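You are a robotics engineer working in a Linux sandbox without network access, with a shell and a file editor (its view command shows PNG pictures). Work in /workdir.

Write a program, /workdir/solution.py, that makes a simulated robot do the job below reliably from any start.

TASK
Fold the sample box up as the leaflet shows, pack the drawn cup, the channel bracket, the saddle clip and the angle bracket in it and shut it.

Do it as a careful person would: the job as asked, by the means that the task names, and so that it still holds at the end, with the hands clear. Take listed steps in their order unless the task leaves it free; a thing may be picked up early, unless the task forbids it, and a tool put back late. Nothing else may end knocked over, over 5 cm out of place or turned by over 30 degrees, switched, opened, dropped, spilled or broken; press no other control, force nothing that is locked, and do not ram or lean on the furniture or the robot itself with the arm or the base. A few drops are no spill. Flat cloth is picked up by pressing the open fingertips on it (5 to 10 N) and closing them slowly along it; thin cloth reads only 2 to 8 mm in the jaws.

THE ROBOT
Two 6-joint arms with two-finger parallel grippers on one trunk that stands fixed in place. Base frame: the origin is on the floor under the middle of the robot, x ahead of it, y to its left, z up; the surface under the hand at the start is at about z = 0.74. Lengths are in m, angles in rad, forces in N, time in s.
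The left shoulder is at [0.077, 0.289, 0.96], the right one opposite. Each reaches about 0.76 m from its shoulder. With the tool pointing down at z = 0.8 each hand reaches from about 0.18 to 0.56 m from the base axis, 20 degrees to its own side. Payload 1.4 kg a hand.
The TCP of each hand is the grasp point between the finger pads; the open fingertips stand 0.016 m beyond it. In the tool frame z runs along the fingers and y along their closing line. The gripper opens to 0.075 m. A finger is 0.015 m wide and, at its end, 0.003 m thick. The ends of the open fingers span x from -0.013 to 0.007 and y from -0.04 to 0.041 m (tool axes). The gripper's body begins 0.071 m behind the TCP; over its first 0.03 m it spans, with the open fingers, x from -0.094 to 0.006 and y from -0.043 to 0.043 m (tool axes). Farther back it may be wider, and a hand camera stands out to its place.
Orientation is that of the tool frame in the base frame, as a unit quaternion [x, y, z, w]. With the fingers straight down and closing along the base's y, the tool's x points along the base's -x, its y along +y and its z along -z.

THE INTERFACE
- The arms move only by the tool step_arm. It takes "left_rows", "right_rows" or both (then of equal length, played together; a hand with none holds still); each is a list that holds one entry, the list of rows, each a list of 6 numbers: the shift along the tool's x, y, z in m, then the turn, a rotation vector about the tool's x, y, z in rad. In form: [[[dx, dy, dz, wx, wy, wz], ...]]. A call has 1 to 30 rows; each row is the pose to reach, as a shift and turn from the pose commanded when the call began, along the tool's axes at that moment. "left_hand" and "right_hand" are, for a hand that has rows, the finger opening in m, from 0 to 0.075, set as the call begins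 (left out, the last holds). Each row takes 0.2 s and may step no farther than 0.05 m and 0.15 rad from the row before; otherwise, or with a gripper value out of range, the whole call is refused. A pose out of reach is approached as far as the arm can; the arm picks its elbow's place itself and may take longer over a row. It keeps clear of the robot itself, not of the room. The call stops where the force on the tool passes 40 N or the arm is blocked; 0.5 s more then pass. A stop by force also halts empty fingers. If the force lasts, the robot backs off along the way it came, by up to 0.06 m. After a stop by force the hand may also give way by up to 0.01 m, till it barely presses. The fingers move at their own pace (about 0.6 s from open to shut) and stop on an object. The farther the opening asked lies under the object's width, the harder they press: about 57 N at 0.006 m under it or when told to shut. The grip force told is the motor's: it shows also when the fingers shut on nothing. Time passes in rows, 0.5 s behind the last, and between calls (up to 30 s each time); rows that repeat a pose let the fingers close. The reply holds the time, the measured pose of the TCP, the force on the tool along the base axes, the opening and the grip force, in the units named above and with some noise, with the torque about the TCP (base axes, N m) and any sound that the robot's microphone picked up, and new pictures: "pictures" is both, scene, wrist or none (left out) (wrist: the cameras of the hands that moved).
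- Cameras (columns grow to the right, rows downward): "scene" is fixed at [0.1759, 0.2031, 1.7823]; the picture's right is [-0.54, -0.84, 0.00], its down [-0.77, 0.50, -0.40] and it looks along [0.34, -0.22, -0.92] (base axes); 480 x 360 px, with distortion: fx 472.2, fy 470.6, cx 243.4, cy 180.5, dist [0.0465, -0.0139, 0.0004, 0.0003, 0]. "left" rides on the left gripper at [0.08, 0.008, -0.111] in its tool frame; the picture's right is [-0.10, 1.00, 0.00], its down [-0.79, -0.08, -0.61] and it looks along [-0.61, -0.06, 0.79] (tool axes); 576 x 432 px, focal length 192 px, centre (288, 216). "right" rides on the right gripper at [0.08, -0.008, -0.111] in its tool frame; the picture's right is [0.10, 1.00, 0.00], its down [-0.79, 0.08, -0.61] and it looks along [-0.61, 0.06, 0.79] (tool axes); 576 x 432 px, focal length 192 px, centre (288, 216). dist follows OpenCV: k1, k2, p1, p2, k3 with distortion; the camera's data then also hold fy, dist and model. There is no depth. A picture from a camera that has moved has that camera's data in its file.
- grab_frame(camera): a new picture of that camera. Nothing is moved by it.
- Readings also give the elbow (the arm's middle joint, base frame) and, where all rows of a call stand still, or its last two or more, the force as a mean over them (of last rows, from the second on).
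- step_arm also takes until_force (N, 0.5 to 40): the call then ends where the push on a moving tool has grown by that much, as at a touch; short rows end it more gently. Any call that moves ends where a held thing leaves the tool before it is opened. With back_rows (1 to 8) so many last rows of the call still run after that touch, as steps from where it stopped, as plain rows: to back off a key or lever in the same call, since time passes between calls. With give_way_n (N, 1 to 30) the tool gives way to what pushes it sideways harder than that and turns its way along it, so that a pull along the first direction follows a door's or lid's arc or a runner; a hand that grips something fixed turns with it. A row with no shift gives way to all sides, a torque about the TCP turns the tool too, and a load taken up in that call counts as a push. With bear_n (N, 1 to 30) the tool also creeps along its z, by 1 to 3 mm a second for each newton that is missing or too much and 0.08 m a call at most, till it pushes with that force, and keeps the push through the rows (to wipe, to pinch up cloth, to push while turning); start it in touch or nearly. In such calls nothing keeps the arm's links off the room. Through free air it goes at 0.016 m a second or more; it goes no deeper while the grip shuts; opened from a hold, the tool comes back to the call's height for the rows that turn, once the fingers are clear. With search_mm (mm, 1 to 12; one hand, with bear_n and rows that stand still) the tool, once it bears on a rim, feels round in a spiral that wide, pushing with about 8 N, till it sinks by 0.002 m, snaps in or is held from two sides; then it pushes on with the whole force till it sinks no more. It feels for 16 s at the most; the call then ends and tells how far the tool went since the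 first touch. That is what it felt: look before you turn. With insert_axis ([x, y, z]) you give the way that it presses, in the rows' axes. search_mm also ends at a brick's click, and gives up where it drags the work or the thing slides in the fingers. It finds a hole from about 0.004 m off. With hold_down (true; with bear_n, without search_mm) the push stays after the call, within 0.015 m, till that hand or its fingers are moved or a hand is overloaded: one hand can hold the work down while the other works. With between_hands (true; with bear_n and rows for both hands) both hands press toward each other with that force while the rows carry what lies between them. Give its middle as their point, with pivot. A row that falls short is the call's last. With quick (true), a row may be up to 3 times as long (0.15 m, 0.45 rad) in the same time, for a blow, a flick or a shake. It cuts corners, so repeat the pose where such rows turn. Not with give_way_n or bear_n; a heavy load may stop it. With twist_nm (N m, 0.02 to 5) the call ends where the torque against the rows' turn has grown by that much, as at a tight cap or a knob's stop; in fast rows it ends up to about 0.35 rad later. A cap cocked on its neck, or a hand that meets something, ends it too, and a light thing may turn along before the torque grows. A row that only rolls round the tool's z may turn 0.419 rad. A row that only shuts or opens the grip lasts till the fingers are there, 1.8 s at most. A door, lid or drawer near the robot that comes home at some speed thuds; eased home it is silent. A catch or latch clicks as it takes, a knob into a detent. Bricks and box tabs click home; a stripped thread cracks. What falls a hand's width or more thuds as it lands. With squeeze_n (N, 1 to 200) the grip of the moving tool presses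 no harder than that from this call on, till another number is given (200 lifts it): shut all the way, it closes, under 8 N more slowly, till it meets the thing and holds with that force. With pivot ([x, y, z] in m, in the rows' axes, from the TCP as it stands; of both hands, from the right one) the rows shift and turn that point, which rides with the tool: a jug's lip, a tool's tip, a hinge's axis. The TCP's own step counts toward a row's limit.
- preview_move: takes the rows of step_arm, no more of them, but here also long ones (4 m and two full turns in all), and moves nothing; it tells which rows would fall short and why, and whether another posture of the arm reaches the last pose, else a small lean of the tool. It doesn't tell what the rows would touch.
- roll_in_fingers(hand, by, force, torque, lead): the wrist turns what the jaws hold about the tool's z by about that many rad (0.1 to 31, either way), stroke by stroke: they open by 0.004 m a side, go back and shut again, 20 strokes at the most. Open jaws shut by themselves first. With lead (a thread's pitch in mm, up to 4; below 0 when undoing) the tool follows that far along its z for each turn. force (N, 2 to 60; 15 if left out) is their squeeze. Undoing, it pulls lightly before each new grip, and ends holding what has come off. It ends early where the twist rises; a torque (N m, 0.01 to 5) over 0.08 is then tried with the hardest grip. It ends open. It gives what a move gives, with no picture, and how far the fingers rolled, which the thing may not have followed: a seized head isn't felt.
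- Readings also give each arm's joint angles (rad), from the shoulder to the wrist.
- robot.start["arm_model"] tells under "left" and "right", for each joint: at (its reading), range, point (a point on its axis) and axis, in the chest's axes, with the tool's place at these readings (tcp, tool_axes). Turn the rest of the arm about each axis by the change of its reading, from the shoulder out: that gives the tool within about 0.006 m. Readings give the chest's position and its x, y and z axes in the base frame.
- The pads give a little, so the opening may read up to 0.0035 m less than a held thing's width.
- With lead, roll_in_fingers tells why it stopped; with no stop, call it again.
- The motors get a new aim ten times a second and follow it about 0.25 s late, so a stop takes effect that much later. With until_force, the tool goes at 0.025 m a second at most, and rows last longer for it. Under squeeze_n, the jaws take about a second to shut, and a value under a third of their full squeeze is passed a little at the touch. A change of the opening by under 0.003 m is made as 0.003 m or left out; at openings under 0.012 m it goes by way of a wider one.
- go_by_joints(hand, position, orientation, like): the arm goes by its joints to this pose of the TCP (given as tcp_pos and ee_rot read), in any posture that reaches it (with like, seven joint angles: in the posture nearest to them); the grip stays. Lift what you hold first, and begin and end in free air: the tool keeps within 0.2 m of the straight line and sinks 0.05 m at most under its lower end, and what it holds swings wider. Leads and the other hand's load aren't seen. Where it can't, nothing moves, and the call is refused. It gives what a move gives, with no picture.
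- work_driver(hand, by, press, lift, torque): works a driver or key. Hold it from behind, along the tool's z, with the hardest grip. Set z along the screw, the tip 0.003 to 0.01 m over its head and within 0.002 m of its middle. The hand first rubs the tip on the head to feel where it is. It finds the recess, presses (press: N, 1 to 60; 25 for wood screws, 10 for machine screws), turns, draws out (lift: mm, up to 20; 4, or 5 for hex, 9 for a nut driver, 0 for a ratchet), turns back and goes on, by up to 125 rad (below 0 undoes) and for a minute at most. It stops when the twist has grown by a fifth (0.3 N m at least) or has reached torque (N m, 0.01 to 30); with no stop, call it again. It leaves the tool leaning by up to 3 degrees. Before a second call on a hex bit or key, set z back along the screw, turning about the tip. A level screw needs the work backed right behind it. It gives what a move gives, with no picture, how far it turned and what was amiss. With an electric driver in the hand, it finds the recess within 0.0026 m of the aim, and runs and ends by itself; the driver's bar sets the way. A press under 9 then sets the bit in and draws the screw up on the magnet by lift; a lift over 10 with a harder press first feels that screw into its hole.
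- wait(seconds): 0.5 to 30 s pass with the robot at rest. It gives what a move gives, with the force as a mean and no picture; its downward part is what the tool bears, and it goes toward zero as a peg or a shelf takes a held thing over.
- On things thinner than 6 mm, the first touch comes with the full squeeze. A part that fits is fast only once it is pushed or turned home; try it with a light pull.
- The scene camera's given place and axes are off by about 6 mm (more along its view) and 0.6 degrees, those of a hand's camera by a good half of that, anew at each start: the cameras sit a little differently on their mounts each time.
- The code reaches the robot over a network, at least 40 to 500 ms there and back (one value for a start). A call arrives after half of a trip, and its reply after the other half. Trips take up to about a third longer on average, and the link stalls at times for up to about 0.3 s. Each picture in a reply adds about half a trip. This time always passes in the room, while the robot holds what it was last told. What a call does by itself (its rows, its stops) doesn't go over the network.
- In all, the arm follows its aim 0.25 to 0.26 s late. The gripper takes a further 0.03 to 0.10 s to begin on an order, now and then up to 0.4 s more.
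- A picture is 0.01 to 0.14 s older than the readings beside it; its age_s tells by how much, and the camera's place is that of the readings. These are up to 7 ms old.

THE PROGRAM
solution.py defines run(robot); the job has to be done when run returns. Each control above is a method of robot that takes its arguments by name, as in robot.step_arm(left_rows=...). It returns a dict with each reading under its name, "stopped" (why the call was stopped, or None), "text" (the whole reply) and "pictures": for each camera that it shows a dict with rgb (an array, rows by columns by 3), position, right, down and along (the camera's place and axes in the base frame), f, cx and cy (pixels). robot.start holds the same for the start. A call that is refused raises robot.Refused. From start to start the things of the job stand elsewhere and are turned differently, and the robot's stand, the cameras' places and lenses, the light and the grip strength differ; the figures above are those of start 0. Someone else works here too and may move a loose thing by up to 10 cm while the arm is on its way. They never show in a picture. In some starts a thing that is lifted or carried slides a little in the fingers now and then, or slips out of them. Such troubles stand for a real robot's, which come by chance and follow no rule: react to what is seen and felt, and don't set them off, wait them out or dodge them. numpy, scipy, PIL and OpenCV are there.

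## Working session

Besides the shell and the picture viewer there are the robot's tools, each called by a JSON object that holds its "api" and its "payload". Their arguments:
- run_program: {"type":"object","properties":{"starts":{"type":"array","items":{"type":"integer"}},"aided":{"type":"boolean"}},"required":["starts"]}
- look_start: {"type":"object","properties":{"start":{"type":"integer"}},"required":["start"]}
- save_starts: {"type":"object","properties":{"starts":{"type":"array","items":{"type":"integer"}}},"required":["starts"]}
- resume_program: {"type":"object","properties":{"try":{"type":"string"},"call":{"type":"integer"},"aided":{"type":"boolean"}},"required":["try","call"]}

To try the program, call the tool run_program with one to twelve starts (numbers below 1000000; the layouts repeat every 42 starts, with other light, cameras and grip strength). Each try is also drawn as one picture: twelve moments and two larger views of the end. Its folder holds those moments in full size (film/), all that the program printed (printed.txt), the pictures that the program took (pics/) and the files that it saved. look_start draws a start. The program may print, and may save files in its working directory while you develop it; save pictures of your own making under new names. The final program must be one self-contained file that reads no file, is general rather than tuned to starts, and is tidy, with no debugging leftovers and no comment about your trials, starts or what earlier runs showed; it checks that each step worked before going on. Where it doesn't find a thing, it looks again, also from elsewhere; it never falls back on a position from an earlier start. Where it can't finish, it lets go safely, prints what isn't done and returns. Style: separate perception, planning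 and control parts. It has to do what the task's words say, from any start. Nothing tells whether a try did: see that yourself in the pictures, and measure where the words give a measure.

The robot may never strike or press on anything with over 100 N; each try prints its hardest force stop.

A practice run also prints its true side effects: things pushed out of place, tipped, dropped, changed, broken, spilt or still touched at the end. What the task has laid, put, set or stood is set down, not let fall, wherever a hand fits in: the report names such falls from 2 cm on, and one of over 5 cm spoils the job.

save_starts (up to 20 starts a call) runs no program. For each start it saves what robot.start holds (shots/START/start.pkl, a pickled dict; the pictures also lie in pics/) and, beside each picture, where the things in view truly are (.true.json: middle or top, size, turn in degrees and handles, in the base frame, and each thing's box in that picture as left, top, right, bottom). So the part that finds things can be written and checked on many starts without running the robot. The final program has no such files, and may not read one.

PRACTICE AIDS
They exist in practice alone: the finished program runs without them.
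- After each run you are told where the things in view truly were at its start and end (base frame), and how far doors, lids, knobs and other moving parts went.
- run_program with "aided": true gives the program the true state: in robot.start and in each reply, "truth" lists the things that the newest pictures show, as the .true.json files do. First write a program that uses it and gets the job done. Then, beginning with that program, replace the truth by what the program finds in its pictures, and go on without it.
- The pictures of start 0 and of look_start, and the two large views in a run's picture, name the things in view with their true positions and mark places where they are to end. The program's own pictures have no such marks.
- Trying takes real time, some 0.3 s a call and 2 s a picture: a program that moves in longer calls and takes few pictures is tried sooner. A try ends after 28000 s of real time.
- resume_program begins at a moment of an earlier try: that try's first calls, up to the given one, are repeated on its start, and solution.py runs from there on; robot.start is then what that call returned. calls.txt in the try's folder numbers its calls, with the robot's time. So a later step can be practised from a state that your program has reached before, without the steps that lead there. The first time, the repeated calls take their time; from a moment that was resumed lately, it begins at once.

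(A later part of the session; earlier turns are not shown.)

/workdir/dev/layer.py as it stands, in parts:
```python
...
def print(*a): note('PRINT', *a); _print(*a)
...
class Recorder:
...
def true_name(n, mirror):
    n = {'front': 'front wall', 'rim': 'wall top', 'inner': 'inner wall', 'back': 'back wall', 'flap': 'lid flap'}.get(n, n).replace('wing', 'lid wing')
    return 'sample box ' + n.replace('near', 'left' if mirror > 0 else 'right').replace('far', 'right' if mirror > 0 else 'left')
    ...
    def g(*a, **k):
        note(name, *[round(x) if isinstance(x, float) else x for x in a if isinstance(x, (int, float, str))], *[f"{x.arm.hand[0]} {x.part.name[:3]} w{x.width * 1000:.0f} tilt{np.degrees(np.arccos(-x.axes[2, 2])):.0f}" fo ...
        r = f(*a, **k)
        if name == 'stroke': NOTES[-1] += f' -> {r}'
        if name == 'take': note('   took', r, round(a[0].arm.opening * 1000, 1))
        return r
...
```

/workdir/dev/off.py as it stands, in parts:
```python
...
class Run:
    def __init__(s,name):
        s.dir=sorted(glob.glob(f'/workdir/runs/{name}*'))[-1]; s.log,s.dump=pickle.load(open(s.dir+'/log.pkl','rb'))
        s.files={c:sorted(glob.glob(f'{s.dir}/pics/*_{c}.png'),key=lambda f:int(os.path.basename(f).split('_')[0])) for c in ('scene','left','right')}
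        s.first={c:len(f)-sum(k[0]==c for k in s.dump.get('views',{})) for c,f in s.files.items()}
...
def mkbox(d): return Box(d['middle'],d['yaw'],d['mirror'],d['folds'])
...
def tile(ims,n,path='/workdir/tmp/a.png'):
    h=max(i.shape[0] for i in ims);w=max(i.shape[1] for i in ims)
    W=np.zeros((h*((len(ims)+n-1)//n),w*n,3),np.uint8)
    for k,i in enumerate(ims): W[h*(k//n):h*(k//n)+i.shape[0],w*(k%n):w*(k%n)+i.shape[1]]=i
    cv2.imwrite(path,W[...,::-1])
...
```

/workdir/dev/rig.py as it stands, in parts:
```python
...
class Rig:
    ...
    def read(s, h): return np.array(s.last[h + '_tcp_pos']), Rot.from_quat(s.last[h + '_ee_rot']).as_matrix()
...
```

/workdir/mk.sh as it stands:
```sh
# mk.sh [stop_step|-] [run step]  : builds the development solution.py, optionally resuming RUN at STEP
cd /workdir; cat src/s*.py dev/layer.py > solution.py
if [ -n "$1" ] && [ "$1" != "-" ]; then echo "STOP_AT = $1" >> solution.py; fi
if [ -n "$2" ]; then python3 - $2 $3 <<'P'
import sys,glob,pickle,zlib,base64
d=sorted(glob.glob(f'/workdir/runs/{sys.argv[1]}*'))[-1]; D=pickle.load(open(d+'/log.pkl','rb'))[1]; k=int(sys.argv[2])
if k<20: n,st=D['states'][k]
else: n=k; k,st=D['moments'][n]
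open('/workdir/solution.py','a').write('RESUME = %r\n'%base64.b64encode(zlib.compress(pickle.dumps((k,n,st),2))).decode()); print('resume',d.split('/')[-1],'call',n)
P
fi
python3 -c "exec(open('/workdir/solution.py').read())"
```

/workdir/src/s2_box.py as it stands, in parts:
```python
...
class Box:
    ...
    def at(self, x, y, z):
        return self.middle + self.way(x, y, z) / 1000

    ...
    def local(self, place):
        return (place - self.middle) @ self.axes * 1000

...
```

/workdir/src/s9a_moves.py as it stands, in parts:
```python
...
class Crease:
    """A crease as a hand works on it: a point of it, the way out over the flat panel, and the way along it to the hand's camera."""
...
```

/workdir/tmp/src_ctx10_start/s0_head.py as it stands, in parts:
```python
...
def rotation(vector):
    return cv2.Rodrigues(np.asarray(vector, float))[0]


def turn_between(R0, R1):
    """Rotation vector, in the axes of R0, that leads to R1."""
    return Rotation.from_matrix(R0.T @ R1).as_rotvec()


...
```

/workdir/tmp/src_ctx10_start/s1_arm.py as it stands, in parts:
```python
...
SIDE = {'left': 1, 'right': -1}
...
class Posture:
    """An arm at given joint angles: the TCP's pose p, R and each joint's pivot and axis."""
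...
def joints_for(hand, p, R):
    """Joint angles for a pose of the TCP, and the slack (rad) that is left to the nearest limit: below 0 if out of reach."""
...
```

View /workdir/tmp/a.png

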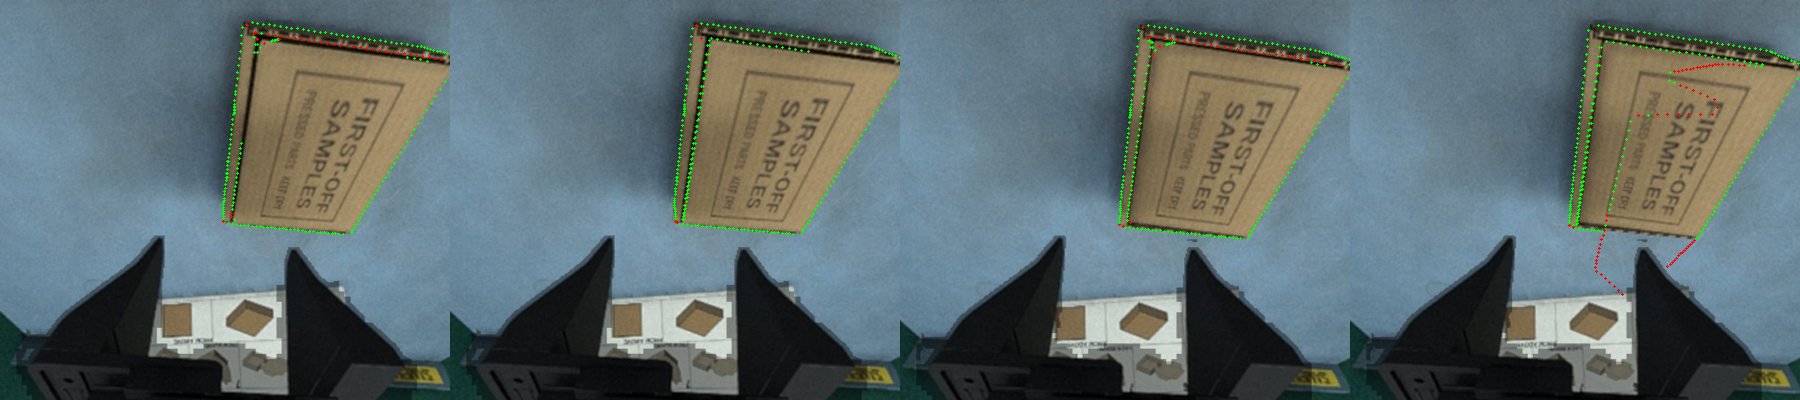

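```bash
cd /workdir; sed -i "s#s.dir=sorted(glob.glob(f'/workdir/runs/{name}\*'))\[-1\]#s.dir=sorted(glob.glob(f'/workdir/runs/{name}*'),key=len)[0]#" dev/off.py; sed -i "s#d=sorted(glob.glob(f'/workdir/runs/{sys.argv\[1\]}\*'))\[-1\]#d=sorted(glob.glob(f'/workdir/runs/{sys.argv[1]}*'),key=len)[0]#" mk.sh
cat > tmp/q.py <<'E'
exec(open('/workdir/dev/off.py').read())
for s in (0,1,2,3,6,13):
    r=Run(f'062_start{s}'); looks=r.dump['looks']; prev=None
    for i,(n,kw,rep) in enumerate(r.log):
        if 'arms' not in rep or 'left_joint angles' not in rep: continue
        lk=[l for l in looks if l[0]<=i]
        if not lk: continue
        box=mkbox(lk[-1][4])
        for h in SIDE:
            goal,point,err=rep['arms'][h]; g=box.local(goal[0])
            if goal[2][2]<-9 and abs(g[1]+76)<9 and g[2]>48:
                P=Posture(h,np.delete(rep[h+'_joint angles'],2)+err); t=tuple(np.round(box.local(P.p+P.R@point)).astype(int).tolist()); key=(h,round(goal[2][2]))
                if prev is None or prev[0]!=key or abs(np.array(prev[1])-t).max()>2 or i-prev[2]>45: print(s,i+1,key,t); prev=(key,t,i)
r=Run('062_start13'); r2=Run('062_start2')
ims=[cv2.resize(cv2.imread(f)[...,::-1],None,fx=1,fy=1) for f in (r.dir+'/film/10_1472s.png',sorted(glob.glob(r2.dir+'/film/*'))[10])]
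tile(ims,2)
E
python3 tmp/q.py | tr '\n' ';'
```

```text
0 451 ('right', -10) (2, -76, 54);0 452 ('right', -18) (2, -76, 53);0 453 ('right', -25) (0, -77, 51);0 454 ('right', -30) (-1, -77, 49);0 463 ('right', -10) (-1, -77, 53);0 464 ('right', -18) (0, -76, 53);0 465 ('right', -25) (-1, -77, 52);0 466 ('right', -30) (-4, -78, 48);0 493 ('right', -20) (-23, -76, 52);0 502 ('right', -20) (-24, -73, 52);0 511 ('right', -20) (-21, -74, 52);0 729 ('right', -18) (36, -75, 52);0 738 ('right', -18) (38, -70, 52);0 760 ('right', -18) (36, -73, 51);0 850 ('right', -18) (33, -75, 53);0 866 ('right', -18) (33, -72, 52);1 375 ('right', -20) (-23, -77, 52);1 393 ('right', -20) (-18, -77, 53);1 604 ('right', -18) (36, -75, 52);1 608 ('right', -18) (38, -72, 52);1 611 ('right', -18) (38, -89, 27);1 613 ('right', -18) (37, -83, 28);1 619 ('right', -18) (36, -85, 25);1 638 ('right', -18) (36, -75, 51);1 641 ('right', -18) (40, -74, 51);1 644 ('right', -18) (40, -72, 48);1 651 ('right', -18) (41, -68, 48);1 668 ('right', -18) (37, -68, 48);1 771 ('right', -18) (34, -75, 51);1 774 ('right', -18) (37, -74, 51);1 786 ('right', -18) (34, -70, 51);2 399 ('right', -20) (-22, -78, 52);2 403 ('right', -20) (-19, -76, 52);2 640 ('right', -18) (34, -75, 51);2 644 ('right', -18) (39, -70, 51);2 649 ('right', -18) (40, -65, 50);2 654 ('right', -18) (41, -73, 50);2 671 ('right', -18) (37, -76, 51);3 447 ('right', -20) (-18, -77, 53);3 453 ('right', -20) (-18, -74, 53);3 465 ('right', -20) (-14, -76, 53);3 680 ('right', -18) (38, -75, 52);3 684 ('right', -18) (41, -73, 51);3 687 ('right', -18) (44, -79, 40);3 689 ('right', -18) (43, -71, 41);3 694 ('right', -18) (43, -78, 41);3 702 ('right', -18) (42, -81, 41);3 825 ('right', -18) (35, -74, 51);3 828 ('right', -18) (38, -72, 51);3 891 ('right', -18) (34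, -75, 51);3 895 ('right', -18) (37, -73, 51);3 911 ('right', -18) (34, -73, 50);6 452 ('left', -20) (-22, -77, 52);6 456 ('left', -20) (-22, -73, 53);6 679 ('left', -18) (35, -74, 52);6 683 ('left', -18) (37, -68, 52);6 686 ('left', -18) (37, -71, 49);6 688 ('left', -18) (37, -66, 49);6 804 ('left', -18) (33, -74, 51);6 807 ('left', -18) (33, -69, 51);6 819 ('left', -18) (30, -65, 51);13 445 ('left', -20) (-20, -78, 51);13 463 ('left', -20) (-16, -77, 52);13 679 ('left', -18) (35, -76, 50);13 683 ('left', -18) (38, -75, 51);13 686 ('left', -18) (38, -78, 50);13 688 ('left', -18) (39, -73, 51);13 693 ('left', -18) (39, -76, 50);13 710 ('left', -18) (35, -77, 50);
```

View /workdir/tmp/a.png

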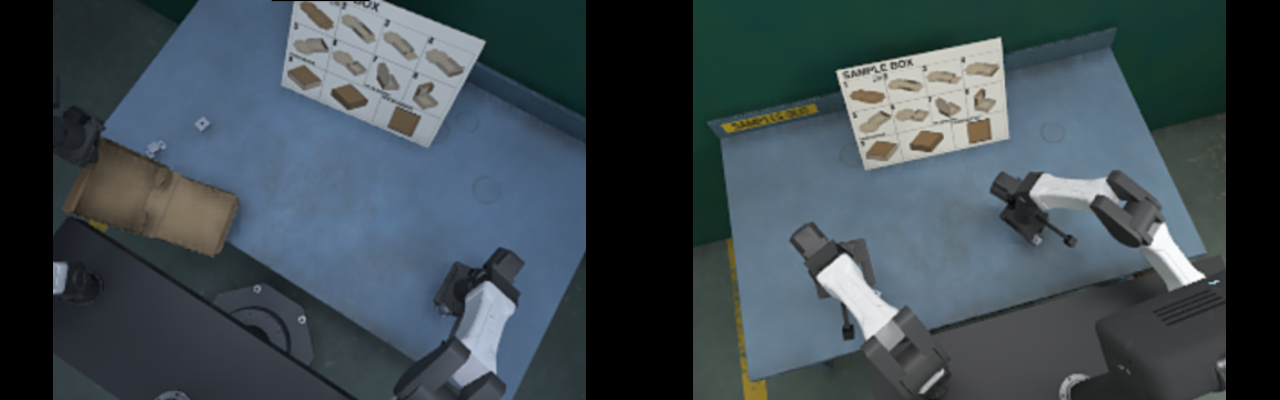

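```bash
cd /workdir; for s in 0 1 2 3 4 5 6 8 13 16; do echo "== $s"; grep -B2 "> stopped" runs/062_start$s/notes.txt | grep -v "^--" | cut -c1-150; done; cat dev/dry2.py
```

```text
== 0
[541 t1035] stroke 16 18 -3 -> True
[547 t1054] stroke 24 18 -3
[555 t1074]    > stopped in row 19 (left hand): the arm was blocked (hand on something outside); the commanded pose is now the measured one
== 1
[122 t254] stroke 16 16 -5 -> True
[128 t274] stroke 24 16 -3
[133 t291]    > stopped in row 19 (right hand): the arm was blocked; the commanded pose is now the measured one
[419 t831] stroke 16 18 -3 -> True
[427 t853] stroke 24 18 -3
[433 t872]    > stopped in row 19 (left hand): the arm was blocked (hand on something outside); the commanded pose is now the measured one
== 2
[130 t246] stroke 16 16 -3 -> True
[139 t268] stroke 24 16 -3
[147 t289]    > stopped in row 19 (right hand): the arm was blocked; the commanded pose is now the measured one
[446 t859] stroke 16 18 -3 -> True
[455 t882] stroke 24 18 -3
[463 t902]    > stopped in row 19 (left hand): the arm was blocked (hand on something outside); the commanded pose is now the measured one
== 3
[146 t268] stroke 16 16 -2 -> True
[155 t289] stroke 24 16 -3
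[163 t308]    > stopped in row 19 (right hand): the arm was blocked; the commanded pose is now the measured one
[495 t922] stroke 16 18 -3 -> True
[504 t943] stroke 24 18 -3
[509 t960]    > stopped in row 19 (left hand): the arm was blocked (hand on something outside); the commanded pose is now the measured one
== 4
[145 t259] stroke 16 16 -5 -> True
[154 t280] stroke 24 16 -3
[162 t300]    > stopped in row 19 (right hand): the arm was blocked; the commanded pose is now the measured one
== 5
[137 t288] stroke 16 16 -3 -> True
[143 t310] stroke 24 16 -3
[150 t330]    > stopped in row 19 (right hand): the arm was blocked; the commanded pose is now the measured one
[167 t369] stroke 16 16 -3 -> True
[176 t394] stroke 24 16 -3
[181 t412]    > stopped in row 19 (right hand): the arm was blocked; the commanded pose is now the measured one
== 6
[156 t259] stroke 16 16 -3 -> True
[165 t280] stroke 24 16 -3
[170 t297]    > stopped in row 19 (left hand): the arm was blocked; the commanded pose is now the measured one
[296 t493] look l26 q0.80:107 at 387,56,-0 err -0,1,-0 w0 ns=82(85) nfe=-8(-8)
[296 t493] turn_ear near front ear 152
[299 t497]    > stopped in row 2 (right hand): the force on the tool passed its limit at 40 N (the readings are from after the stop); the commanded po
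[497 t876] stroke 16 18 -3 -> True
[503 t895] stroke 24 18 -3
[508 t912]    > stopped in row 19 (right hand): the arm was blocked (hand on something outside); the commanded pose is now the measured one
== 8
[127 t260] === 2 fold up the sides
[129 t270] drag
[131 t276]    > stopped in row 13 (left hand): the force on the tool passed its limit at 40 N (the readings are from after the stop); the commanded po
[171 t361] stroke 16 16 -3 -> True
[180 t386] stroke 24 16 -3
[188 t408]    > stopped in row 19 (left hand): the arm was blocked; the commanded pose is now the measured one
== 13
[142 t285] stroke 16 16 -3 -> True
[151 t308] stroke 24 16 -3
[158 t328]    > stopped in row 19 (left hand): the arm was blocked; the commanded pose is now the measured one
[413 t850] look l31 q0.77:132 at 382,53,1 err 0,2,-0 w1 fr=54(51) ri=29(41) in=17(11)
[413 t850] roll_over
[421 t866]    > stopped in row 1 (left hand): the held thing left the tool; the commanded pose is now the measured one
[493 t1018] stroke 16 18 -3 -> True
[502 t1041] stroke 24 18 -3
[510 t1062]    > stopped in row 19 (right hand): the arm was blocked (hand on something outside); the commanded pose is now the measured one
== 16
"""dry run of the job with perfect kinematics and scripted card"""
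import glob,pickle,sys,time,traceback
for f in sorted(glob.glob('/workdir/src/s*.py')): exec(open(f).read())
np.set_printoptions(precision=2,suppress=True,linewidth=190)
L=pickle.load(open('/workdir/tmp/layouts.pkl','rb'))
Calibration.FLEX*=0; Calibration.PLAY*=0; JOINT_LAG*=0; JOINT_STIFFNESS*=1e4
class Stub:
    class Refused(Exception): pass
    def __init__(s,st): s.start=dict(st,pictures={}); s.r=dict(s.start,stopped=None,text=""); s.t=0; s.calls=0; s.looks=0; s.width=0
    def step_arm(s,**k):
        s.calls+=1
        for h in SIDE:
            if h+'_rows' in k:
                d=np.array(k[h+'_rows'][0][-1]); p=np.array(s.r[h+'_tcp_pos']); R=Rotation.from_quat(s.r[h+'_ee_rot']).as_matrix(); p,R=p+R@d[:3],R@rotation(d[3:]); n=len(k[h+'_rows'][0])
                s.r[h+'_tcp_pos'],s.r[h+'_ee_rot'],s.r[h+'_joint angles']=p,Rotation.from_matrix(R).as_quat(),np.insert(joints_for(h,p,R)[0],2,0)
            if h+'_hand' in k: s.r[h+'_finger_gap']=max(k[h+'_hand'],s.width) if k[h+'_hand']!=0.02 or k.get('squeeze_n')!=12 else s.r[h+'_finger_gap']-0.007
        s.t+=0.2*n+0.7; return dict(s.r)
    def wait(s,seconds): s.t+=seconds; return dict(s.r)
    def go_by_joints(s,**k): return dict(s.r)
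LABEL=['']; WORST={}
def worst(key,v):
    k=(LABEL[0],key); WORST[k]=min(WORST.get(k,9),v)
_aim=Arm.aim
def aim(s,p,R,F):
    worst('slack',s.slack(p,R)); out=_aim(s,p,R,F); b=Posture(s.hand,s.q_goal).balls(s.opening)
    worst('arms',balls_apart(b,Posture(s.other.hand,s.other.q_goal).balls(s.other.opening))); worst('trunk',trunk_gap(b))
    if J.room.table is not None:
        worst('tall',balls_apart(b,J.room.table.tall))
        if LABEL[0].endswith('travel'): worst('room',J.room.gap_to(b))
    return out
Arm.aim=aim
def setf(**k): J.room.box=J.box.changed(folds={n.replace('_',' '):v for n,v in k.items()})
CUR=['']
def script(name,after=None,obj=None):
    f=getattr(obj,name) if obj else globals()[name]
    def g(*a,**k):
        old=LABEL[0]; LABEL[0]=STEP[0]+':'+CUR[0]+':'+name; r=f(*a,**k); LABEL[0]=old
        if after: after(*a)
        return r
    setattr(obj,name,g) if obj else globals().__setitem__(name,g)
STEP=['']
_fu=Job.fold_up
def fu(s,arm,name,*a): CUR[0]=name; _fu(s,arm,name,*a); CUR[0]=''
Job.fold_up=fu
script('stroke')
script('push_over',lambda *a:setf(**{CUR[0]:{'flap':69}.get(CUR[0],100 if 'wing' in CUR[0] else 88)}))
script('turn_ear',lambda a,b,n,t:setf(**{n:88}))
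script('begin',lambda *a:setf(front=15,rim=8,inner=8),FrontLift); script('crease_rim',lambda *a:setf(front=52,rim=40,inner=8),FrontLift)
script('roll_over',lambda *a:setf(front=89,rim=76,inner=103)); script('press_rim',lambda *a:setattr(J.rig,'clicks',9))
script('ease_back',lambda *a:setf(back=45,lid=10))
for n in ('drag','slide','lift_by_wing','sweep','straddle','tuck_in','set_down'): script(n)
script('travel',None,Job); script('hold',None,Job)
_take=take
def take(g): J.rig.robot.width=g.width; CARR.append(f"{g.part.name[:3]}{g.arm.hand[0]}{np.degrees(np.arccos(-g.axes[2,2])):.0f}/{np.degrees(wrap(g.part.yaw-J.room.parts[g.part.name].yaw)):.0f}"); r=_take(g); J.rig.robot.width=0; return r
script('take')
def look(s,arm,*a): s.rig.robot.looks+=1; return 1
Job.look=look; Eyes.view=lambda s,c:setattr(s.rig.robot,'looks',s.rig.robot.looks+1); Job.note_parts=lambda s,v,near=None:set(s.room.parts)
def dry(s,only=None,verbose=False):
    global J,CARR
    l=L[s]; WORST.clear(); CARR=[]; J=Job(Stub(l['start'])); t0=time.time()
    def survey():
        J.rest(*sorted(J.arms,key=lambda arm:-SIDE[arm.hand]*arm.goal[0][1])); J.room.box=Box(*l['box']); t=Table.__new__(Table); t.__dict__=l['table']; J.room.table=t
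        J.room.parts={n:Part(n,[*c[:2],TABLE],rad(y)) for n,(c,y) in l['parts'].items()}
    J.survey=survey
    for title,step in J.steps()[:only]:
        STEP[0]=title.split()[-1]
        try: step()
        except Trouble as e: print('  TROUBLE',title,e); break
    r=J.rig.robot; print(s,f"edge {J.room.table.limits[0]:.2f} t{r.t:.0f} calls {r.calls} looks {r.looks} cpu {time.time()-t0:.0f}",*CARR)
    lim=dict(slack=0.0,arms=0.04,trunk=0.01,tall=0.01,room=0.0)
    bad=[f"{k[0]} {k[1]} {v:.3f}" for k,v in WORST.items() if v<lim[k[1]]]
    if bad: print('    ','; '.join(bad))
if __name__=='__main__':
    only=int(sys.argv[1])
    for s in (map(int,sys.argv[2:]) if sys.argv[2:] else range(42)): dry(s,only)
```

```bash
cd /workdir; cat > tmp/cmd.py <<'E'
exec(open('/workdir/dev/off.py').read())
def deviations(r):
    cmd={}; out=[]
    for i,(n,kw,rep) in enumerate(r.log):
        if 'left_tcp_pos' not in rep: continue
        M={h:(np.array(rep[h+'_tcp_pos']),Rotation.from_quat(rep[h+'_ee_rot']).as_matrix()) for h in SIDE}
        if n=='go_by_joints': cmd[kw['hand']]=(np.array(kw['position']),Rotation.from_quat(kw['orientation']).as_matrix())
        for h in SIDE:
            if h+'_rows' in kw and h in cmd:
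                d=np.array(kw[h+'_rows'][0][-1]); p,R=cmd[h]; cmd[h]=(p+R@d[:3],R@rotation(d[3:]))
                out.append((i+1,h,len(kw[h+'_rows'][0]),np.linalg.norm(cmd[h][0]-M[h][0]),np.linalg.norm(turn_between(cmd[h][1],M[h][1])),rep.get('stopped'),np.array(rep[h+'_ft_force']),cmd[h][0]-M[h][0]))
        if rep.get('stopped'): cmd=dict(M)
    return out
if __name__=='__main__':
  for s in sys.argv[1:]:
    print(s,'; '.join(f"{i}{h[0]} n{k} {d*1000:.0f}mm {a:.2f} F{np.linalg.norm(f):.0f}{' STOP' if st else ''}" for i,h,k,d,a,st,f,v in deviations(Run(s)) if st or (d>0.085 and k>14)))
E
python3 tmp/cmd.py 062_start0 062_start1 062_start2 062_start5 062_start6 062_start16;  X=1 python3 tmp/lg.py 062_start5 r 137 151 ls rs
```

```text
062_start0 140r n16 104mm 0.30 F24; 149r n17 112mm 0.34 F22; 158r n16 120mm 0.35 F23; 167r n19 140mm 0.43 F23; 546l n16 127mm 0.38 F21; 555l n19 158mm 0.50 F2 STOP
062_start1 121r n16 99mm 0.28 F21; 127r n17 128mm 0.39 F19; 133r n19 157mm 0.49 F2 STOP; 426l n16 126mm 0.39 F23; 433l n19 153mm 0.49 F3 STOP
062_start2 138r n16 123mm 0.37 F22; 147r n19 157mm 0.50 F2 STOP; 454l n16 131mm 0.39 F21; 463l n19 161mm 0.51 F5 STOP
062_start5 142r n16 124mm 0.37 F23; 150r n19 153mm 0.48 F1 STOP; 175r n16 122mm 0.36 F23; 181r n19 156mm 0.49 F1 STOP
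062_start6 164l n16 127mm 0.35 F22; 170l n19 160mm 0.49 F4 STOP; 299l n4 2mm 0.03 F2 STOP; 502r n16 130mm 0.38 F21; 508r n19 161mm 0.50 F5 STOP
062_start16 161r n16 97mm 0.27 F24; 167r n17 110mm 0.34 F20; 173r n16 114mm 0.33 F25; 182r n19 135mm 0.42 F22
138 s3 G 71,-55,23 at 69,-55,25 F 0,0,0 ft -5,-2,0 g74 rot 0,0,0 ap84 sl0.41 | 0,0
139 s1 G 71,-55,13 at 70,-55,13 F 0,0,0 ft -5,-2,1 g74 rot 0,0,0 ap81 sl0.42 | 0,0
140 s12 G 71,-55,3 at 69,-55,0 F 0,0,-25 ft -9,-1,26 g74 rot 0,1,-1 ap79 sl0.44 | 0,0
141 s6 G 71,-55,3 at 70,-55,0 F 0,0,-25 ft -1,1,27 g59 rot 1,1,-1 ap80 sl0.43 | 0,0
142 s16 G 71,-55,3 at 66,-58,-3 F -3,0,-25 ft 6,0,22 g56 rot -1,0,0 ap74 sl0.96 | 0,21
143 s12 G 71,-55,33 at 72,-59,33 F 0,0,0 ft -1,-2,-1 g74 rot 0,1,0 ap79 sl0.96 | 0,5
144 s4 G 71,-55,23 at 68,-55,25 F 0,0,0 ft -6,-3,1 g74 rot 0,0,0 ap84 sl0.40 | 0,5
145 s1 G 71,-55,13 at 72,-54,14 F 0,0,0 ft 3,1,1 g74 rot 0,0,0 ap81 sl0.42 | 0,5
146 s1 G 71,-55,13 at 69,-56,11 F 0,0,0 ft -7,-3,1 g74 rot 0,0,0 ap82 sl0.42 | 0,5
147 s1 G 71,-55,13 at 70,-55,12 F 0,0,0 ft -5,-1,0 g74 rot 0,0,0 ap81 sl0.40 | 0,5
148 s12 G 71,-55,3 at 72,-55,0 F 0,0,-25 ft -4,1,27 g73 rot 1,1,-1 ap80 sl0.43 | 0,5
149 s6 G 71,-55,3 at 72,-55,0 F 0,0,-25 ft -3,1,26 g64 rot 1,0,-1 ap81 sl0.43 | 0,5
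150 s19 G 71,-55,3 at 76,-55,3 F -3,0,-25 ft 0,0,1 g50 rot 1,-1,0 ap67 sl0.96 STOP 0,12
151 s0 G 75,-54,3 at 70,-56,2 F 0,0,0 ft -1,-1,1 g26 rot -1,0,0 ap66 sl0.96 | 0,12
```

```bash
cd /workdir; X=1 python3 tmp/lg.py 062_start6 r 290 300 ls rs;  X=1 python3 tmp/lg.py 062_start6 l 294 300 ls rs; echo; sed -n '/=== 1/,/stroke/p' runs/062_start8/notes.txt | cut -c1-170; python3 - <<'E'
exec(open('/workdir/dev/off.py').read())
r=Run('062_start8')
for i in range(126,132):
    n,kw,rep=r.log[i]
    if 'arms' in rep and 'left_tcp_pos' in rep:
        print(i+1,n,[len(kw[k][0]) for k in kw if 'rows' in k])
        for h in SIDE:
            goal,point,err=rep['arms'][h]; P=Posture(h,np.delete(rep[h+'_joint angles'],2)+err); print('   ',h,goal[0]*1000,(P.p+P.R@point)*1000,goal[2],rep[h+'_ft_force'],P.R[:,2],round(joints_for(h,P.p,P.R)[1],2),np.delete(rep[h+'_joint angles'],2))
E
```

```text
290 s1 G -11,69,13 at -10,70,12 F 0,0,0 ft 1,0,2 g0 rot 0,0,0 ap430 sl0.90 | 85,85
291 s1 G -11,69,13 at -12,69,13 F 0,0,0 ft -1,1,-1 g0 rot 0,0,0 ap428 sl0.91 | 85,85
292 s1 G -11,69,13 at -11,69,13 F 0,0,0 ft 3,0,0 g0 rot 0,0,0 ap428 sl0.91 | 85,85
293 s13 G -11,69,3 at -23,73,-8 F 0,0,-28 ft -1,1,27 g0 rot 2,2,1 ap435 sl0.90 | 85,85
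294 s0 G -11,69,3 at -23,73,-8 F 0,0,-28 ft 0,-1,28 g0 rot 2,2,1 ap182 sl0.90 | 85,85
295 s0 G -11,69,3 at -23,73,-8 F 0,0,-28 ft 0,1,28 g0 rot 2,2,1 ap152 sl0.90 | 85,85
297 s0 G -11,69,3 at -23,73,-8 F 0,0,-28 ft 1,1,27 g0 rot 2,2,1 ap141 sl0.90 | 85,85
298 s0 G -11,69,3 at -23,73,-8 F 0,0,-28 ft 0,1,27 g0 rot 2,2,1 ap122 sl0.90 | 85,85
299 s0 G -11,69,3 at -14,65,7 F 0,0,-28 ft 0,0,1 g0 rot -1,1,1 ap118 sl0.91 STOP 84,88
300 s0 G -15,64,6 at -15,66,5 F 0,0,0 ft 0,2,3 g0 rot 1,0,0 ap118 sl0.91 | 84,85
294 s20 G -67,-101,87 at -69,-127,94 F 0,0,0 ft -4,-2,0 g40 rot 1,0,6 ap182 sl0.79 | 85,85
295 s3 G -67,-101,87 at -65,-101,87 F 0,0,0 ft -3,-2,0 g40 rot 0,0,0 ap152 sl0.66 | 85,85
297 s5 G -101,-109,69 at -102,-110,69 F 0,0,0 ft 3,0,0 g40 rot 0,0,0 ap141 sl0.11 | 85,85
298 s3 G -96,-109,35 at -99,-110,32 F 0,0,0 ft 0,1,2 g40 rot 0,0,0 ap122 sl0.11 | 85,85
299 s4 G -92,-110,35 at -91,-110,34 F 0,0,0 ft 2,0,1 g2 rot 1,0,0 ap118 sl0.12 STOP 84,88
300 s3 G -91,-111,34 at -94,-111,33 F 0,0,0 ft 1,0,0 g12 rot 0,0,0 ap118 sl0.12 | 84,85

[46 t101] === 1 make room
[46 t101] locate saddle clip
[48 t117] parts l11 ang 0.64 420,342 (2mm -0d) sad 0.65 513,255 (1mm 0d)
[50 t124] parts l12 ang 0.83 419,344 (3mm -0d)
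[50 t124] take l ang w2 tilt0
[58 t138]    took True 1.3
[59 t140] set_down l ang w2 tilt0
[68 t151] parts l13 ang 0.93 419,418 (4mm -1d)
[70 t157] parts l14 sad 0.78 511,255 (1mm -1d)
[70 t157] take l sad w24 tilt0
[76 t168]    took True 23.5
[77 t172] set_down l sad w24 tilt0
[86 t183] parts l15 ang 0.58 420,419 (5mm -6d) sad 0.79 340,480 (5mm -0d)
[90 t196] parts r11 dra 0.73 563,-310 (5mm 3d)
[90 t196] take r dra w40 tilt0
[97 t209]    took True 38.6
[98 t212] set_down r dra w40 tilt0
[105 t220] parts r12 dra 0.69 457,-435 (4mm -2d)
[108 t229] parts r13 cha 0.70 707,-270 (4mm -0d)
[108 t229] take r cha w46 tilt40
[118 t244]    took True 45.1
[119 t249] set_down r cha w46 tilt40
[127 t260] parts r14 cha 0.69 359,-458 (5mm 1d) dra 0.54 468,-433 (8mm 1d)
[127 t260] === 2 fold up the sides
[129 t270] drag
[131 t276]    > stopped in row 13 (left hand): the force on the tool passed its limit at 40 N (the readings are from after the stop); the commanded pose is now the measur
[131 t276] PRINT Trying to fold up the sides: stopped in row 13 (left hand): the force on the tool passed its limit at 40 N (the readings are from after the stop); the co
[131 t276] let_go
[141 t300] drag
[147 t308] look l16,s3,r15 q0.06:115/0.93:263/0.94:92 at 362,89,5 err 0,0,-1 w2
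[149 t317] drag
[153 t325] look l17 q0.90:91 at 393,40,-2 err 1,1,-1 w2
[155 t329] drag
[159 t336] look l18 q0.89:115 at 384,54,0 err 2,2,-1 w3
[162 t343] look r16 q0.91:79 at 382,52,0 err -1,1,-1 w4
[171 t361] look l19 q0.92:83 at 380,51,0 err -3,-1,-1 w3 fs=-4(0)
[171 t361] stroke 16 16 -3 -> True
128 step_arm [15]
    left [465.73 100.96 773.  ] [467.11 100.38 772.52] [0. 0. 0.] [3.1, -0.1, 1.3] [ 0.01 -0.   -1.  ] 0.36 [0.46 1.06 0.99 1.07 1.55 0.01]
    right [ 351.23 -461.86  817.77] [ 351.01 -459.    816.51] [0. 0. 0.] [0.0, -0.2, 1.0] [ 0.63  0.14 -0.76] 0.63 [-0.73  0.14  2.43  0.13  1.   -0.75]
129 step_arm [13]
    left [465.73 100.96 773.  ] [467.12 100.21 770.69] [0. 0. 0.] [1.5, 0.0, -0.1] [ 0.01 -0.   -1.  ] 0.35 [0.46 1.06 0.99 1.07 1.55 0.  ]
    right [ 369.28 -291.45  773.  ] [ 365.68 -291.8   771.2 ] [0. 0. 0.] [-3.7, -1.1, 0.6] [-0.01 -0.   -1.  ] 0.88 [ 0.01  0.55  1.96  0.68  1.54 -0.01]
130 step_arm [7, 7]
    left [465.73 100.96 743.  ] [464.68 101.   741.27] [ 0.  0. -9.] [-0.1, 0.4, 10.3] [ 0.  0. -1.] 0.4 [0.46 1.1  1.04 0.99 1.55 0.01]
    right [ 369.28 -291.45  743.  ] [ 366.18 -290.66  742.45] [ 0.  0. -9.] [1.1, -0.3, 12.5] [-0.01 -0.   -1.  ] 0.98 [ 0.02  0.62  1.98  0.58  1.55 -0.01]
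131 step_arm [13, 13]
    left [401.07 187.9  743.  ] [410.1  178.49 742.53] [-2.98  4.01 -9.  ] [-1.0, 0.8, 0.4] [ 0.02  0.01 -1.  ] 0.85 [ 0.35  0.78  1.66  0.67  1.56 -0.1 ]
    right [ 381.73 -215.73  743.  ] [ 379.55 -214.21  744.44] [ 0.81  4.93 -9.  ] [-0.3, 0.6, 0.1] [-0.01 -0.   -1.  ] 0.91 [0.22 0.68 1.85 0.65 1.54 0.2 ]
132 step_arm [3]
    left [411.34 178.98 743.16] [411.46 179.32 743.17] [0. 0. 0.] [-1.0, 0.3, -0.1] [ 0.02  0.01 -1.  ] 0.85 [ 0.35  0.78  1.66  0.67  1.56 -0.1 ]
    right [ 379.02 -213.53  744.27] [ 381.78 -211.91  743.77] [0. 0. 0.] [0.3, 0.1, 0.1] [ 0.    0.01 -1.  ] 0.92 [0.22 0.68 1.85 0.64 1.54 0.2 ]
```

```bash
cd /workdir; for s in 0 3 4 13 16; do echo "== $s $(grep -o 'mirror.*edge [0-9.]*' runs/062_start$s/notes.txt)"; sed -n '/=== 4/,/=== 5/p' runs/062_start$s/notes.txt | cut -c1-110 | grep -v "let_go\|===" | sed 's/Trying to roll and lock the front wall//; s/ t[0-9]*\]/]/'; done
```

```text
== 0 mirror 1 at 474,-81,24 edge 0.244
[306] look l17 q0.79:130 at 377,-55,1 err 1,-1,0 w1
[314] look r28 q0.91:104 at 376,-55,1 err -1,-1,-0 w1 fr=1(0) ri=2(-0) in=3(0)
[314] stroke 22 18 -3 -> False
[323] stroke 22 18 -5 -> True
[331] stroke 31 18 -3 -> False
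[338] stroke 31 18 -5 -> False
[348] stroke 31 18 -2 -> True
[358] begin
[374] look r29 q0.92:104 at 376,-56,1 err -1,-2,0 w1 fr=15(14) ri=5(1) in=6(14)
[374] crease_rim
[403] look r30 q0.90:150 at 377,-56,1 err 0,-1,0 w1 fr=52(52) ri=39(50) in=30(14)
[403] roll_over
[417]    > heard: click, click
[423] look r31 q0.81:137 at 377,-54,1 err 0,1,0 w1 fr=83(90) ri=61(84) in=66(96) ns=83(89)
[423] roll_over
[431] PRINT : the inner wall does not go down
[439] look l18 q0.86:177 at 377,-56,1 err 1,-2,0 w3 fr=75(90) ri=70(84) in=70(96) ns=83(89)
[446] look r32 q0.90:134 at 376,-54,1 err 0,-0,0 w1 fr=89(90) ri=98(84) in=91(96) ns=83(89)
[446] press_rim
[457] look r33 q0.93:120 at 376,-53,1 err 1,0,0 w0 fr=88(90) ri=97(95) in=91(85) ns=90(90)
[457] press_rim
[469] look r34 q0.93:131 at 376,-53,1 err 0,1,0 w0 fr=88(90) ri=98(95) in=91(84)
== 3 mirror 1 at 350,-91,10 edge 0.192
[297] look l16 q0.81:130 at 382,-53,3 err 2,-1,-0 w1
[304] look r27 q0.92:109 at 379,-55,2 err -0,-3,-0 w0 fr=0(0) ri=-3(-0) in=-2(0)
[304] stroke 22 18 -3 -> False
[312] stroke 22 18 -5 -> False
[321] stroke 22 18 -2 -> False
[327] PRINT : the finger slips off the edge of the card
[335] look l17 q0.80:132 at 380,-52,3 err 2,-1,-0 w1
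[343] look r28 q0.91:112 at 378,-53,2 err -1,-2,-0 w0 fr=-0(0) ri=0(1) in=2(0)
[343] stroke 22 18 -3 -> True
[352] stroke 31 18 -3 -> False
[359] stroke 31 18 -5 -> False
[369] stroke 31 18 -2 -> True
[377] begin
[393] look r29 q0.92:108 at 379,-53,2 err -0,-1,-1 w0 fr=11(11) ri=10(6) in=12(17)
[393] crease_rim
[418] look r30 q0.88:126 at 378,-52,2 err -0,0,-1 w1 fr=52(51) ri=36(49) in=33(17)
[418] roll_over
[432]    > heard: click, click
[439] look r31 q0.86:119 at 379,-51,3 err 0,1,-0 w0 fr=89(90) ri=95(82) in=91(97) ns=82(89)
== 4 mirror 1 at 493,-134,-4 edge 0.252
[324] look l18 q0.82:133 at 384,-52,0 err -0,-3,0 w1
[329] look r29 q0.90:114 at 382,-53,1 err -2,-4,0 w1 fr=1(0) ri=-4(-0) in=-3(0)
[329] stroke 22 18 -3 -> False
[338] stroke 22 18 -5 -> False
[345] stroke 22 18 -2 -> False
[351] PRINT : the finger slips off the edge of the card
[359] look l19 q0.82:135 at 383,-52,0 err 0,-3,1 w2
[367] look r30 q0.88:117 at 381,-52,1 err -2,-3,1 w1 fr=1(0) ri=-1(1) in=0(0)
[367] stroke 22 18 -3 -> False
[376] stroke 22 18 -5 -> True
[385] stroke 31 18 -3 -> False
[394] stroke 31 18 -5 -> False
[401] stroke 31 18 -2 -> False
[411] PRINT : the finger slips off the edge of the card
[417] cpu 53
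== 13 mirror -1 at 500,15,-48 edge 0.28
[293] look r17 q0.73:116 at 385,58,0 err 1,6,-1 w2
[300] look l28 q0.89:107 at 385,55,1 err -0,3,-0 w1 fr=-0(0) ri=2(-0) in=3(0)
[300] stroke 22 18 -3 -> False
[308] stroke 22 18 -5 -> True
[317] stroke 31 18 -3 -> False
[324] stroke 31 18 -5 -> False
[334] stroke 31 18 -2 -> False
[341] PRINT : the finger slips off the edge of the card
[349] look r18 q0.80:108 at 384,57,0 err 2,6,-1 w2
[355] look l29 q0.88:107 at 383,55,1 err 0,4,-0 w1 fr=-0(0) ri=2(2) in=3(3)
[355] stroke 22 18 -3 -> True
[363] stroke 31 18 -3 -> True
[373] begin
[388] look l30 q0.87:106 at 383,54,1 err -0,3,-0 w1 fr=14(13) ri=5(6) in=8(11)
[388] crease_rim
[413] look l31 q0.77:132 at 382,53,1 err 0,2,-0 w1 fr=54(51) ri=29(41) in=17(11)
[413] roll_over
[421]    > stopped in row 1 (left hand): the held thing left the tool; the commanded pose is now the meas
[428]    > heard: click, click
[436] look l32 q0.85:107 at 383,52,0 err 1,1,-0 w0 fr=89(90) ri=94(83) in=91(96) ns=82(89)
== 16 mirror 1 at 459,-4,-18 edge 0.296
[301] look l16 q0.84:94 at 384,-61,-0 err 1,-4,0 w1
[308] look r29 q0.78:112 at 387,-59,-0 err 3,-2,-0 w1 fr=-1(0) ri=-2(-0) in=-1(0)
[308] stroke 22 18 -3 -> False
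[317] stroke 22 18 -5 -> False
[323] stroke 22 18 -2 -> True
[332] stroke 31 18 -3 -> False
[341] stroke 31 18 -5 -> False
[348] stroke 31 18 -2 -> False
[358] PRINT : the finger slips off the edge of the card
[367] look r30 q0.77:115 at 379,-56,-0 err -3,1,-0 w2 fs=90(82)
[367] slide far side
[379] look r31 q0.73:109 at 384,-48,-0 err -4,3,-1 w1
[383] look l17 q0.83:126 at 389,-53,0 err 0,-2,-0 w3
[391] look r32 q0.81:114 at 391,-53,0 err 2,-2,-1 w1 fr=1(0) ri=-3(1) in=-2(-0)
[391] stroke 22 18 -3 -> False
[399] stroke 22 18 -5 -> False
[408] stroke 22 18 -2 -> True
[417] stroke 31 18 -3 -> False
[427] stroke 31 18 -5 -> False
[434] stroke 31 18 -2 -> True
[444] begin
[460] look r33 q0.83:109 at 390,-53,0 err 2,-2,-1 w1 fr=15(14) ri=6(4) in=8(11) fs=90(83)
[460] crease_rim
[487] look r34 q0.82:124 at 390,-52,0 err 2,-2,-1 w1 fr=55(52) ri=35(51) in=30(11)
[487] roll_over
[501]    > heard: click, click
[508] look r35 q0.62:131 at 389,-50,0 err 1,2,-1 w1 fr=89(90) ri=49(83) in=48(96) ns=82(89)
[508] roll_over
[529] look r36 q0.70:157 at 390,-51,0 err 1,1,-0 w0 fr=89(90) ri=49(85) in=48(94) ns=82(89)
[529] roll_over
[550] look r37 q0.61:145 at 390,-51,0 err 2,1,-1 w1 fr=84(89) ri=65(87) in=71(92) ns=82(89)
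[550] roll_over
[569] look r38 q0.61:145 at 388,-54,-1 err 1,1,-1 w1 fr=84(90) ri=70(85) in=76(94) ns=82(89)
[569] roll_over
[577] PRINT : the inner wall does not go down
[583] cpu 81
```

```bash
cd /workdir; cat > tmp/st.py <<'E'
exec(open('/workdir/dev/off.py').read())
for f in sorted(glob.glob('/workdir/src/s9a*.py')): exec(open(f).read())
for name in sys.argv[1:]:
    r=Run(name); notes=open(r.dir+'/notes.txt').read().split('\n'); c0=int(notes[0][1:].split()[0]); looks=r.dump['looks']; print('==',name); last=None; line=''
    for l in notes:
        m=re.match(r'\[(\d+) t\d+\] stroke (\d+) (\d+) (-?\d+)( -> (\w+))?',l)
        if not m: continue
        a=int(m[1])-c0; box=mkbox([k for k in looks if k[0]<=a][-1][4])
        i=next(i for i in range(a,a+14) if r.log[i][1].get('squeeze_n')==12); h='left' if 'left_rows' in r.log[i][1] else 'right'
        def st(i):
            rep=r.log[i][2]; goal,point,err=rep['arms'][h]; P=Posture(h,np.delete(rep[h+'_joint angles'],2)+err); return rep[h+'_finger_gap']*1000,P,goal,point
        g0,P,goal,point=st(i-1); cr=min(Crease.SITES,key=lambda n:np.linalg.norm(Crease(box,n).at(-17)-goal[0])); c=Crease(box,cr)
        tilt=lambda P: np.degrees(np.arcsin(P.R[:,2]@c.outward))
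        if cr!=last: print(line); line=f'{cr:10s}'; last=cr
        T={}
        for _,_,rep in r.log[:i+2]:
            for t in rep.get('truth') or []: T[t['name']]=t
        n={'inner':'inner wall','flap':'lid flap'}.get(cr,cr).replace('wing','lid wing').replace('near','left' if box.mirror>0 else 'right').replace('far','right' if box.mirror>0 else 'left')
        line+=f" [{m[2]},{m[4]}: t{tilt(P):.1f} r{(P.p+P.R@point-c.origin)@c.outward*1000:.0f} {g0:.0f}>{st(i)[0]:.0f}>{st(i+1)[0]:.0f} f{T['sample box '+n]['now']:.0f}]"
    print(line)
E
python3 tmp/st.py 062_start0 062_start1 062_start2 062_start3 062_start4 062_start5 062_start6 062_start8 062_start13 062_start16 | grep -v '^$'
```

```text
== 062_start0
far side   [16,-3: t-3.0 r-18 73>65>19 f0] [16,-5: t-4.1 r-16 73>57>18 f0] [16,-2: t-1.6 r-15 73>64>62 f23] [24,-3: t-2.6 r-16 73>62>55 f38]
near side  [16,-3: t-2.3 r-12 74>68>66 f27] [24,-3: t-2.2 r-11 74>67>61 f45]
inner      [22,-3: t-1.8 r-15 72>70>20 f0] [22,-5: t-2.3 r-16 71>63>56 f14] [31,-3: t-1.8 r-16 71>69>20 f-1] [31,-5: t-1.9 r-15 71>67>22 f4] [31,-2: t-1.7 r-17 71>68>50 f30]
far wing   [16,-3: t-3.0 r-20 67>61>57 f27] [24,-3: t-2.5 r-17 68>61>50 f22]
flap       [16,-3: t-1.6 r-15 68>60>58 f26] [24,-3: t-1.5 r-13 68>62>56 f47]
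near wing  [16,-3: t-1.1 r-9 67>56>54 f27] [24,-3: t-0.7 r-9 68>62>54 f48]
== 062_start1
far side   [16,-3: t-2.4 r-16 73>72>19 f0] [16,-5: t-3.9 r-16 73>54>50 f22] [24,-3: t-2.6 r-17 74>66>56 f17]
near side  [16,-3: t-1.1 r-11 73>57>54 f21] [24,-3: t-0.8 r-9 74>67>58 f34]
far wing   [16,-3: t-2.7 r-17 68>59>57 f28] [24,-3: t-2.5 r-19 68>65>53 f24]
flap       [16,-3: t-1.6 r-15 67>59>57 f28] [24,-3: t-1.7 r-14 67>61>55 f49]
near wing  [16,-3: t-0.7 r-11 67>59>57 f27] [24,-3: t-1.1 r-9 67>59>53 f47]
== 062_start2
far side   [16,-3: t-2.6 r-15 73>59>56 f23] [24,-3: t-2.3 r-15 74>59>46 f14]
near side  [16,-3: t-0.7 r-8 73>60>57 f22] [24,-3: t-0.8 r-8 74>58>46 f32]
inner      [22,-3: t-1.3 r-16 72>67>22 f-0] [22,-5: t-1.6 r-15 71>55>52 f16] [31,-3: t-1.3 r-13 72>68>20 f2] [31,-5: t-1.6 r-15 71>54>47 f29]
far wing   [16,-3: t-2.6 r-17 68>57>53 f27] [24,-3: t-2.5 r-17 68>61>47 f21]
flap       [16,-3: t-1.8 r-16 68>59>56 f27] [24,-3: t-1.6 r-15 68>59>51 f46]
near wing  [16,-3: t-0.8 r-10 67>58>55 f25] [24,-3: t-0.2 r-8 67>62>54 f46]
== 062_start3
far side   [16,-3: t-2.3 r-15 74>71>22 f0] [16,-5: t-3.3 r-13 73>61>20 f1] [16,-2: t-1.5 r-15 74>64>63 f24] [24,-3: t-2.3 r-14 73>70>56 f14]
near side  [16,-3: t-1.9 r-11 73>56>55 f21] [24,-3: t-0.9 r-8 74>70>60 f36]
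inner      [22,-3: t-1.6 r-14 71>69>21 f0] [22,-5: t-1.8 r-15 71>62>20 f0] [22,-2: t-1.4 r-16 72>70>21 f0] [22,-3: t-1.6 r-15 71>70>63 f15] [31,-3: t-1.5 r-15 71>69>20 f-0] [31,-5: t-1.6 r-14 71>70>24 f4] [31,-2: t-1.4 r-16 72>69>51 f27]
far wing   [16,-3: t-2.7 r-18 68>60>57 f28] [24,-3: t-2.6 r-18 67>62>50 f23]
flap       [16,-3: t-1.6 r-16 67>60>58 f28] [24,-3: t-1.4 r-15 67>64>57 f49]
near wing  [16,-3: t-0.7 r-9 68>58>56 f27] [24,-3: t-0.9 r-10 67>60>55 f48]
== 062_start4
far side   [16,-3: t-2.6 r-17 73>68>20 f0] [16,-5: t-4.0 r-18 73>57>51 f20] [24,-3: t-2.4 r-14 73>69>52 f11]
near side  [16,-3: t-2.4 r-11 74>67>65 f26] [24,-3: t-2.2 r-10 74>66>61 f44]
inner      [22,-3: t-1.6 r-16 71>70>20 f0] [22,-5: t-2.4 r-15 71>65>20 f0] [22,-2: t-1.5 r-16 72>71>20 f0] [22,-3: t-1.6 r-15 71>70>20 f1] [22,-5: t-1.6 r-13 71>70>59 f14] [31,-3: t-1.5 r-14 71>70>21 f-1] [31,-5: t-2.1 r-14 71>66>22 f-1] [31,-2: t-1.5 r-15 72>71>21 f-1]
== 062_start5
far side   [16,-3: t-2.7 r-17 74>59>56 f21] [24,-3: t-2.5 r-15 73>64>50 f12] [16,-3: t-2.2 r-14 74>66>56 f31] [24,-3: t-2.8 r-17 74>59>49 f15]
== 062_start6
far side   [16,-3: t-2.5 r-18 74>61>59 f22] [24,-3: t-2.7 r-17 74>59>48 f15]
near side  [16,-3: t-1.7 r-7 74>66>64 f26] [24,-3: t-1.8 r-9 74>67>61 f46]
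inner      [22,-3: t-1.8 r-15 71>67>19 f0] [22,-5: t-2.0 r-15 71>56>53 f14] [31,-3: t-1.8 r-16 71>64>51 f24]
far wing   [16,-3: t-3.0 r-19 67>60>56 f27] [24,-3: t-3.0 r-20 67>61>48 f21]
flap       [16,-3: t-1.7 r-16 67>60>58 f26] [24,-3: t-1.7 r-14 67>61>54 f47]
near wing  [16,-3: t-1.8 r-10 68>60>57 f29] [24,-3: t-1.4 r-10 68>59>53 f48]
== 062_start8
far side   [16,-3: t-2.2 r-14 74>62>58 f21] [24,-3: t-2.5 r-16 74>58>50 f15]
== 062_start13
far side   [16,-3: t-2.6 r-17 73>70>64 f23] [24,-3: t-2.6 r-16 73>67>54 f15]
near side  [16,-3: t-2.1 r-10 74>64>63 f25] [24,-3: t-2.3 r-9 74>63>58 f43]
inner      [22,-3: t-1.7 r-14 71>70>19 f0] [22,-5: t-1.9 r-15 70>68>61 f15] [31,-3: t-1.7 r-15 71>70>20 f-1] [31,-5: t-1.8 r-15 71>70>21 f-1] [31,-2: t-1.2 r-15 72>67>22 f3] [22,-3: t-1.7 r-15 71>70>60 f17] [31,-3: t-1.7 r-16 72>68>51 f25]
far wing   [16,-3: t-2.7 r-18 68>60>58 f28] [24,-3: t-2.7 r-18 68>60>49 f22]
flap       [16,-3: t-1.8 r-16 68>59>57 f26] [24,-3: t-1.8 r-15 67>60>54 f47]
near wing  [16,-3: t-1.4 r-8 68>57>55 f28] [24,-3: t-1.9 r-10 68>57>51 f49]
== 062_start16
far side   [16,-3: t-2.3 r-15 74>73>19 f0] [16,-5: t-3.9 r-16 74>57>19 f0] [16,-2: t-2.3 r-18 74>71>65 f24] [24,-3: t-2.3 r-17 74>69>61 f42]
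near side  [16,-3: t-2.9 r-14 74>65>63 f25] [24,-3: t-2.7 r-14 74>64>58 f43]
inner      [22,-3: t-1.5 r-14 71>70>22 f0] [22,-5: t-2.1 r-15 71>66>22 f0] [22,-2: t-1.1 r-15 72>63>60 f15] [31,-3: t-1.4 r-14 71>70>21 f-1] [31,-5: t-1.8 r-16 71>63>20 f-1] [31,-2: t-1.4 r-18 72>69>19 f-0] [22,-3: t-1.5 r-16 71>69>20 f-0] [22,-5: t-2.2 r-15 70>63>20 f-0] [22,-2: t-1.3 r-16 71>62>60 f15] [31,-3: t-1.4 r-16 71>69>21 f1] [31,-5: t-1.6 r-14 71>66>19 f1] [31,-2: t-1.2 r-16 71>65>51 f23]
```

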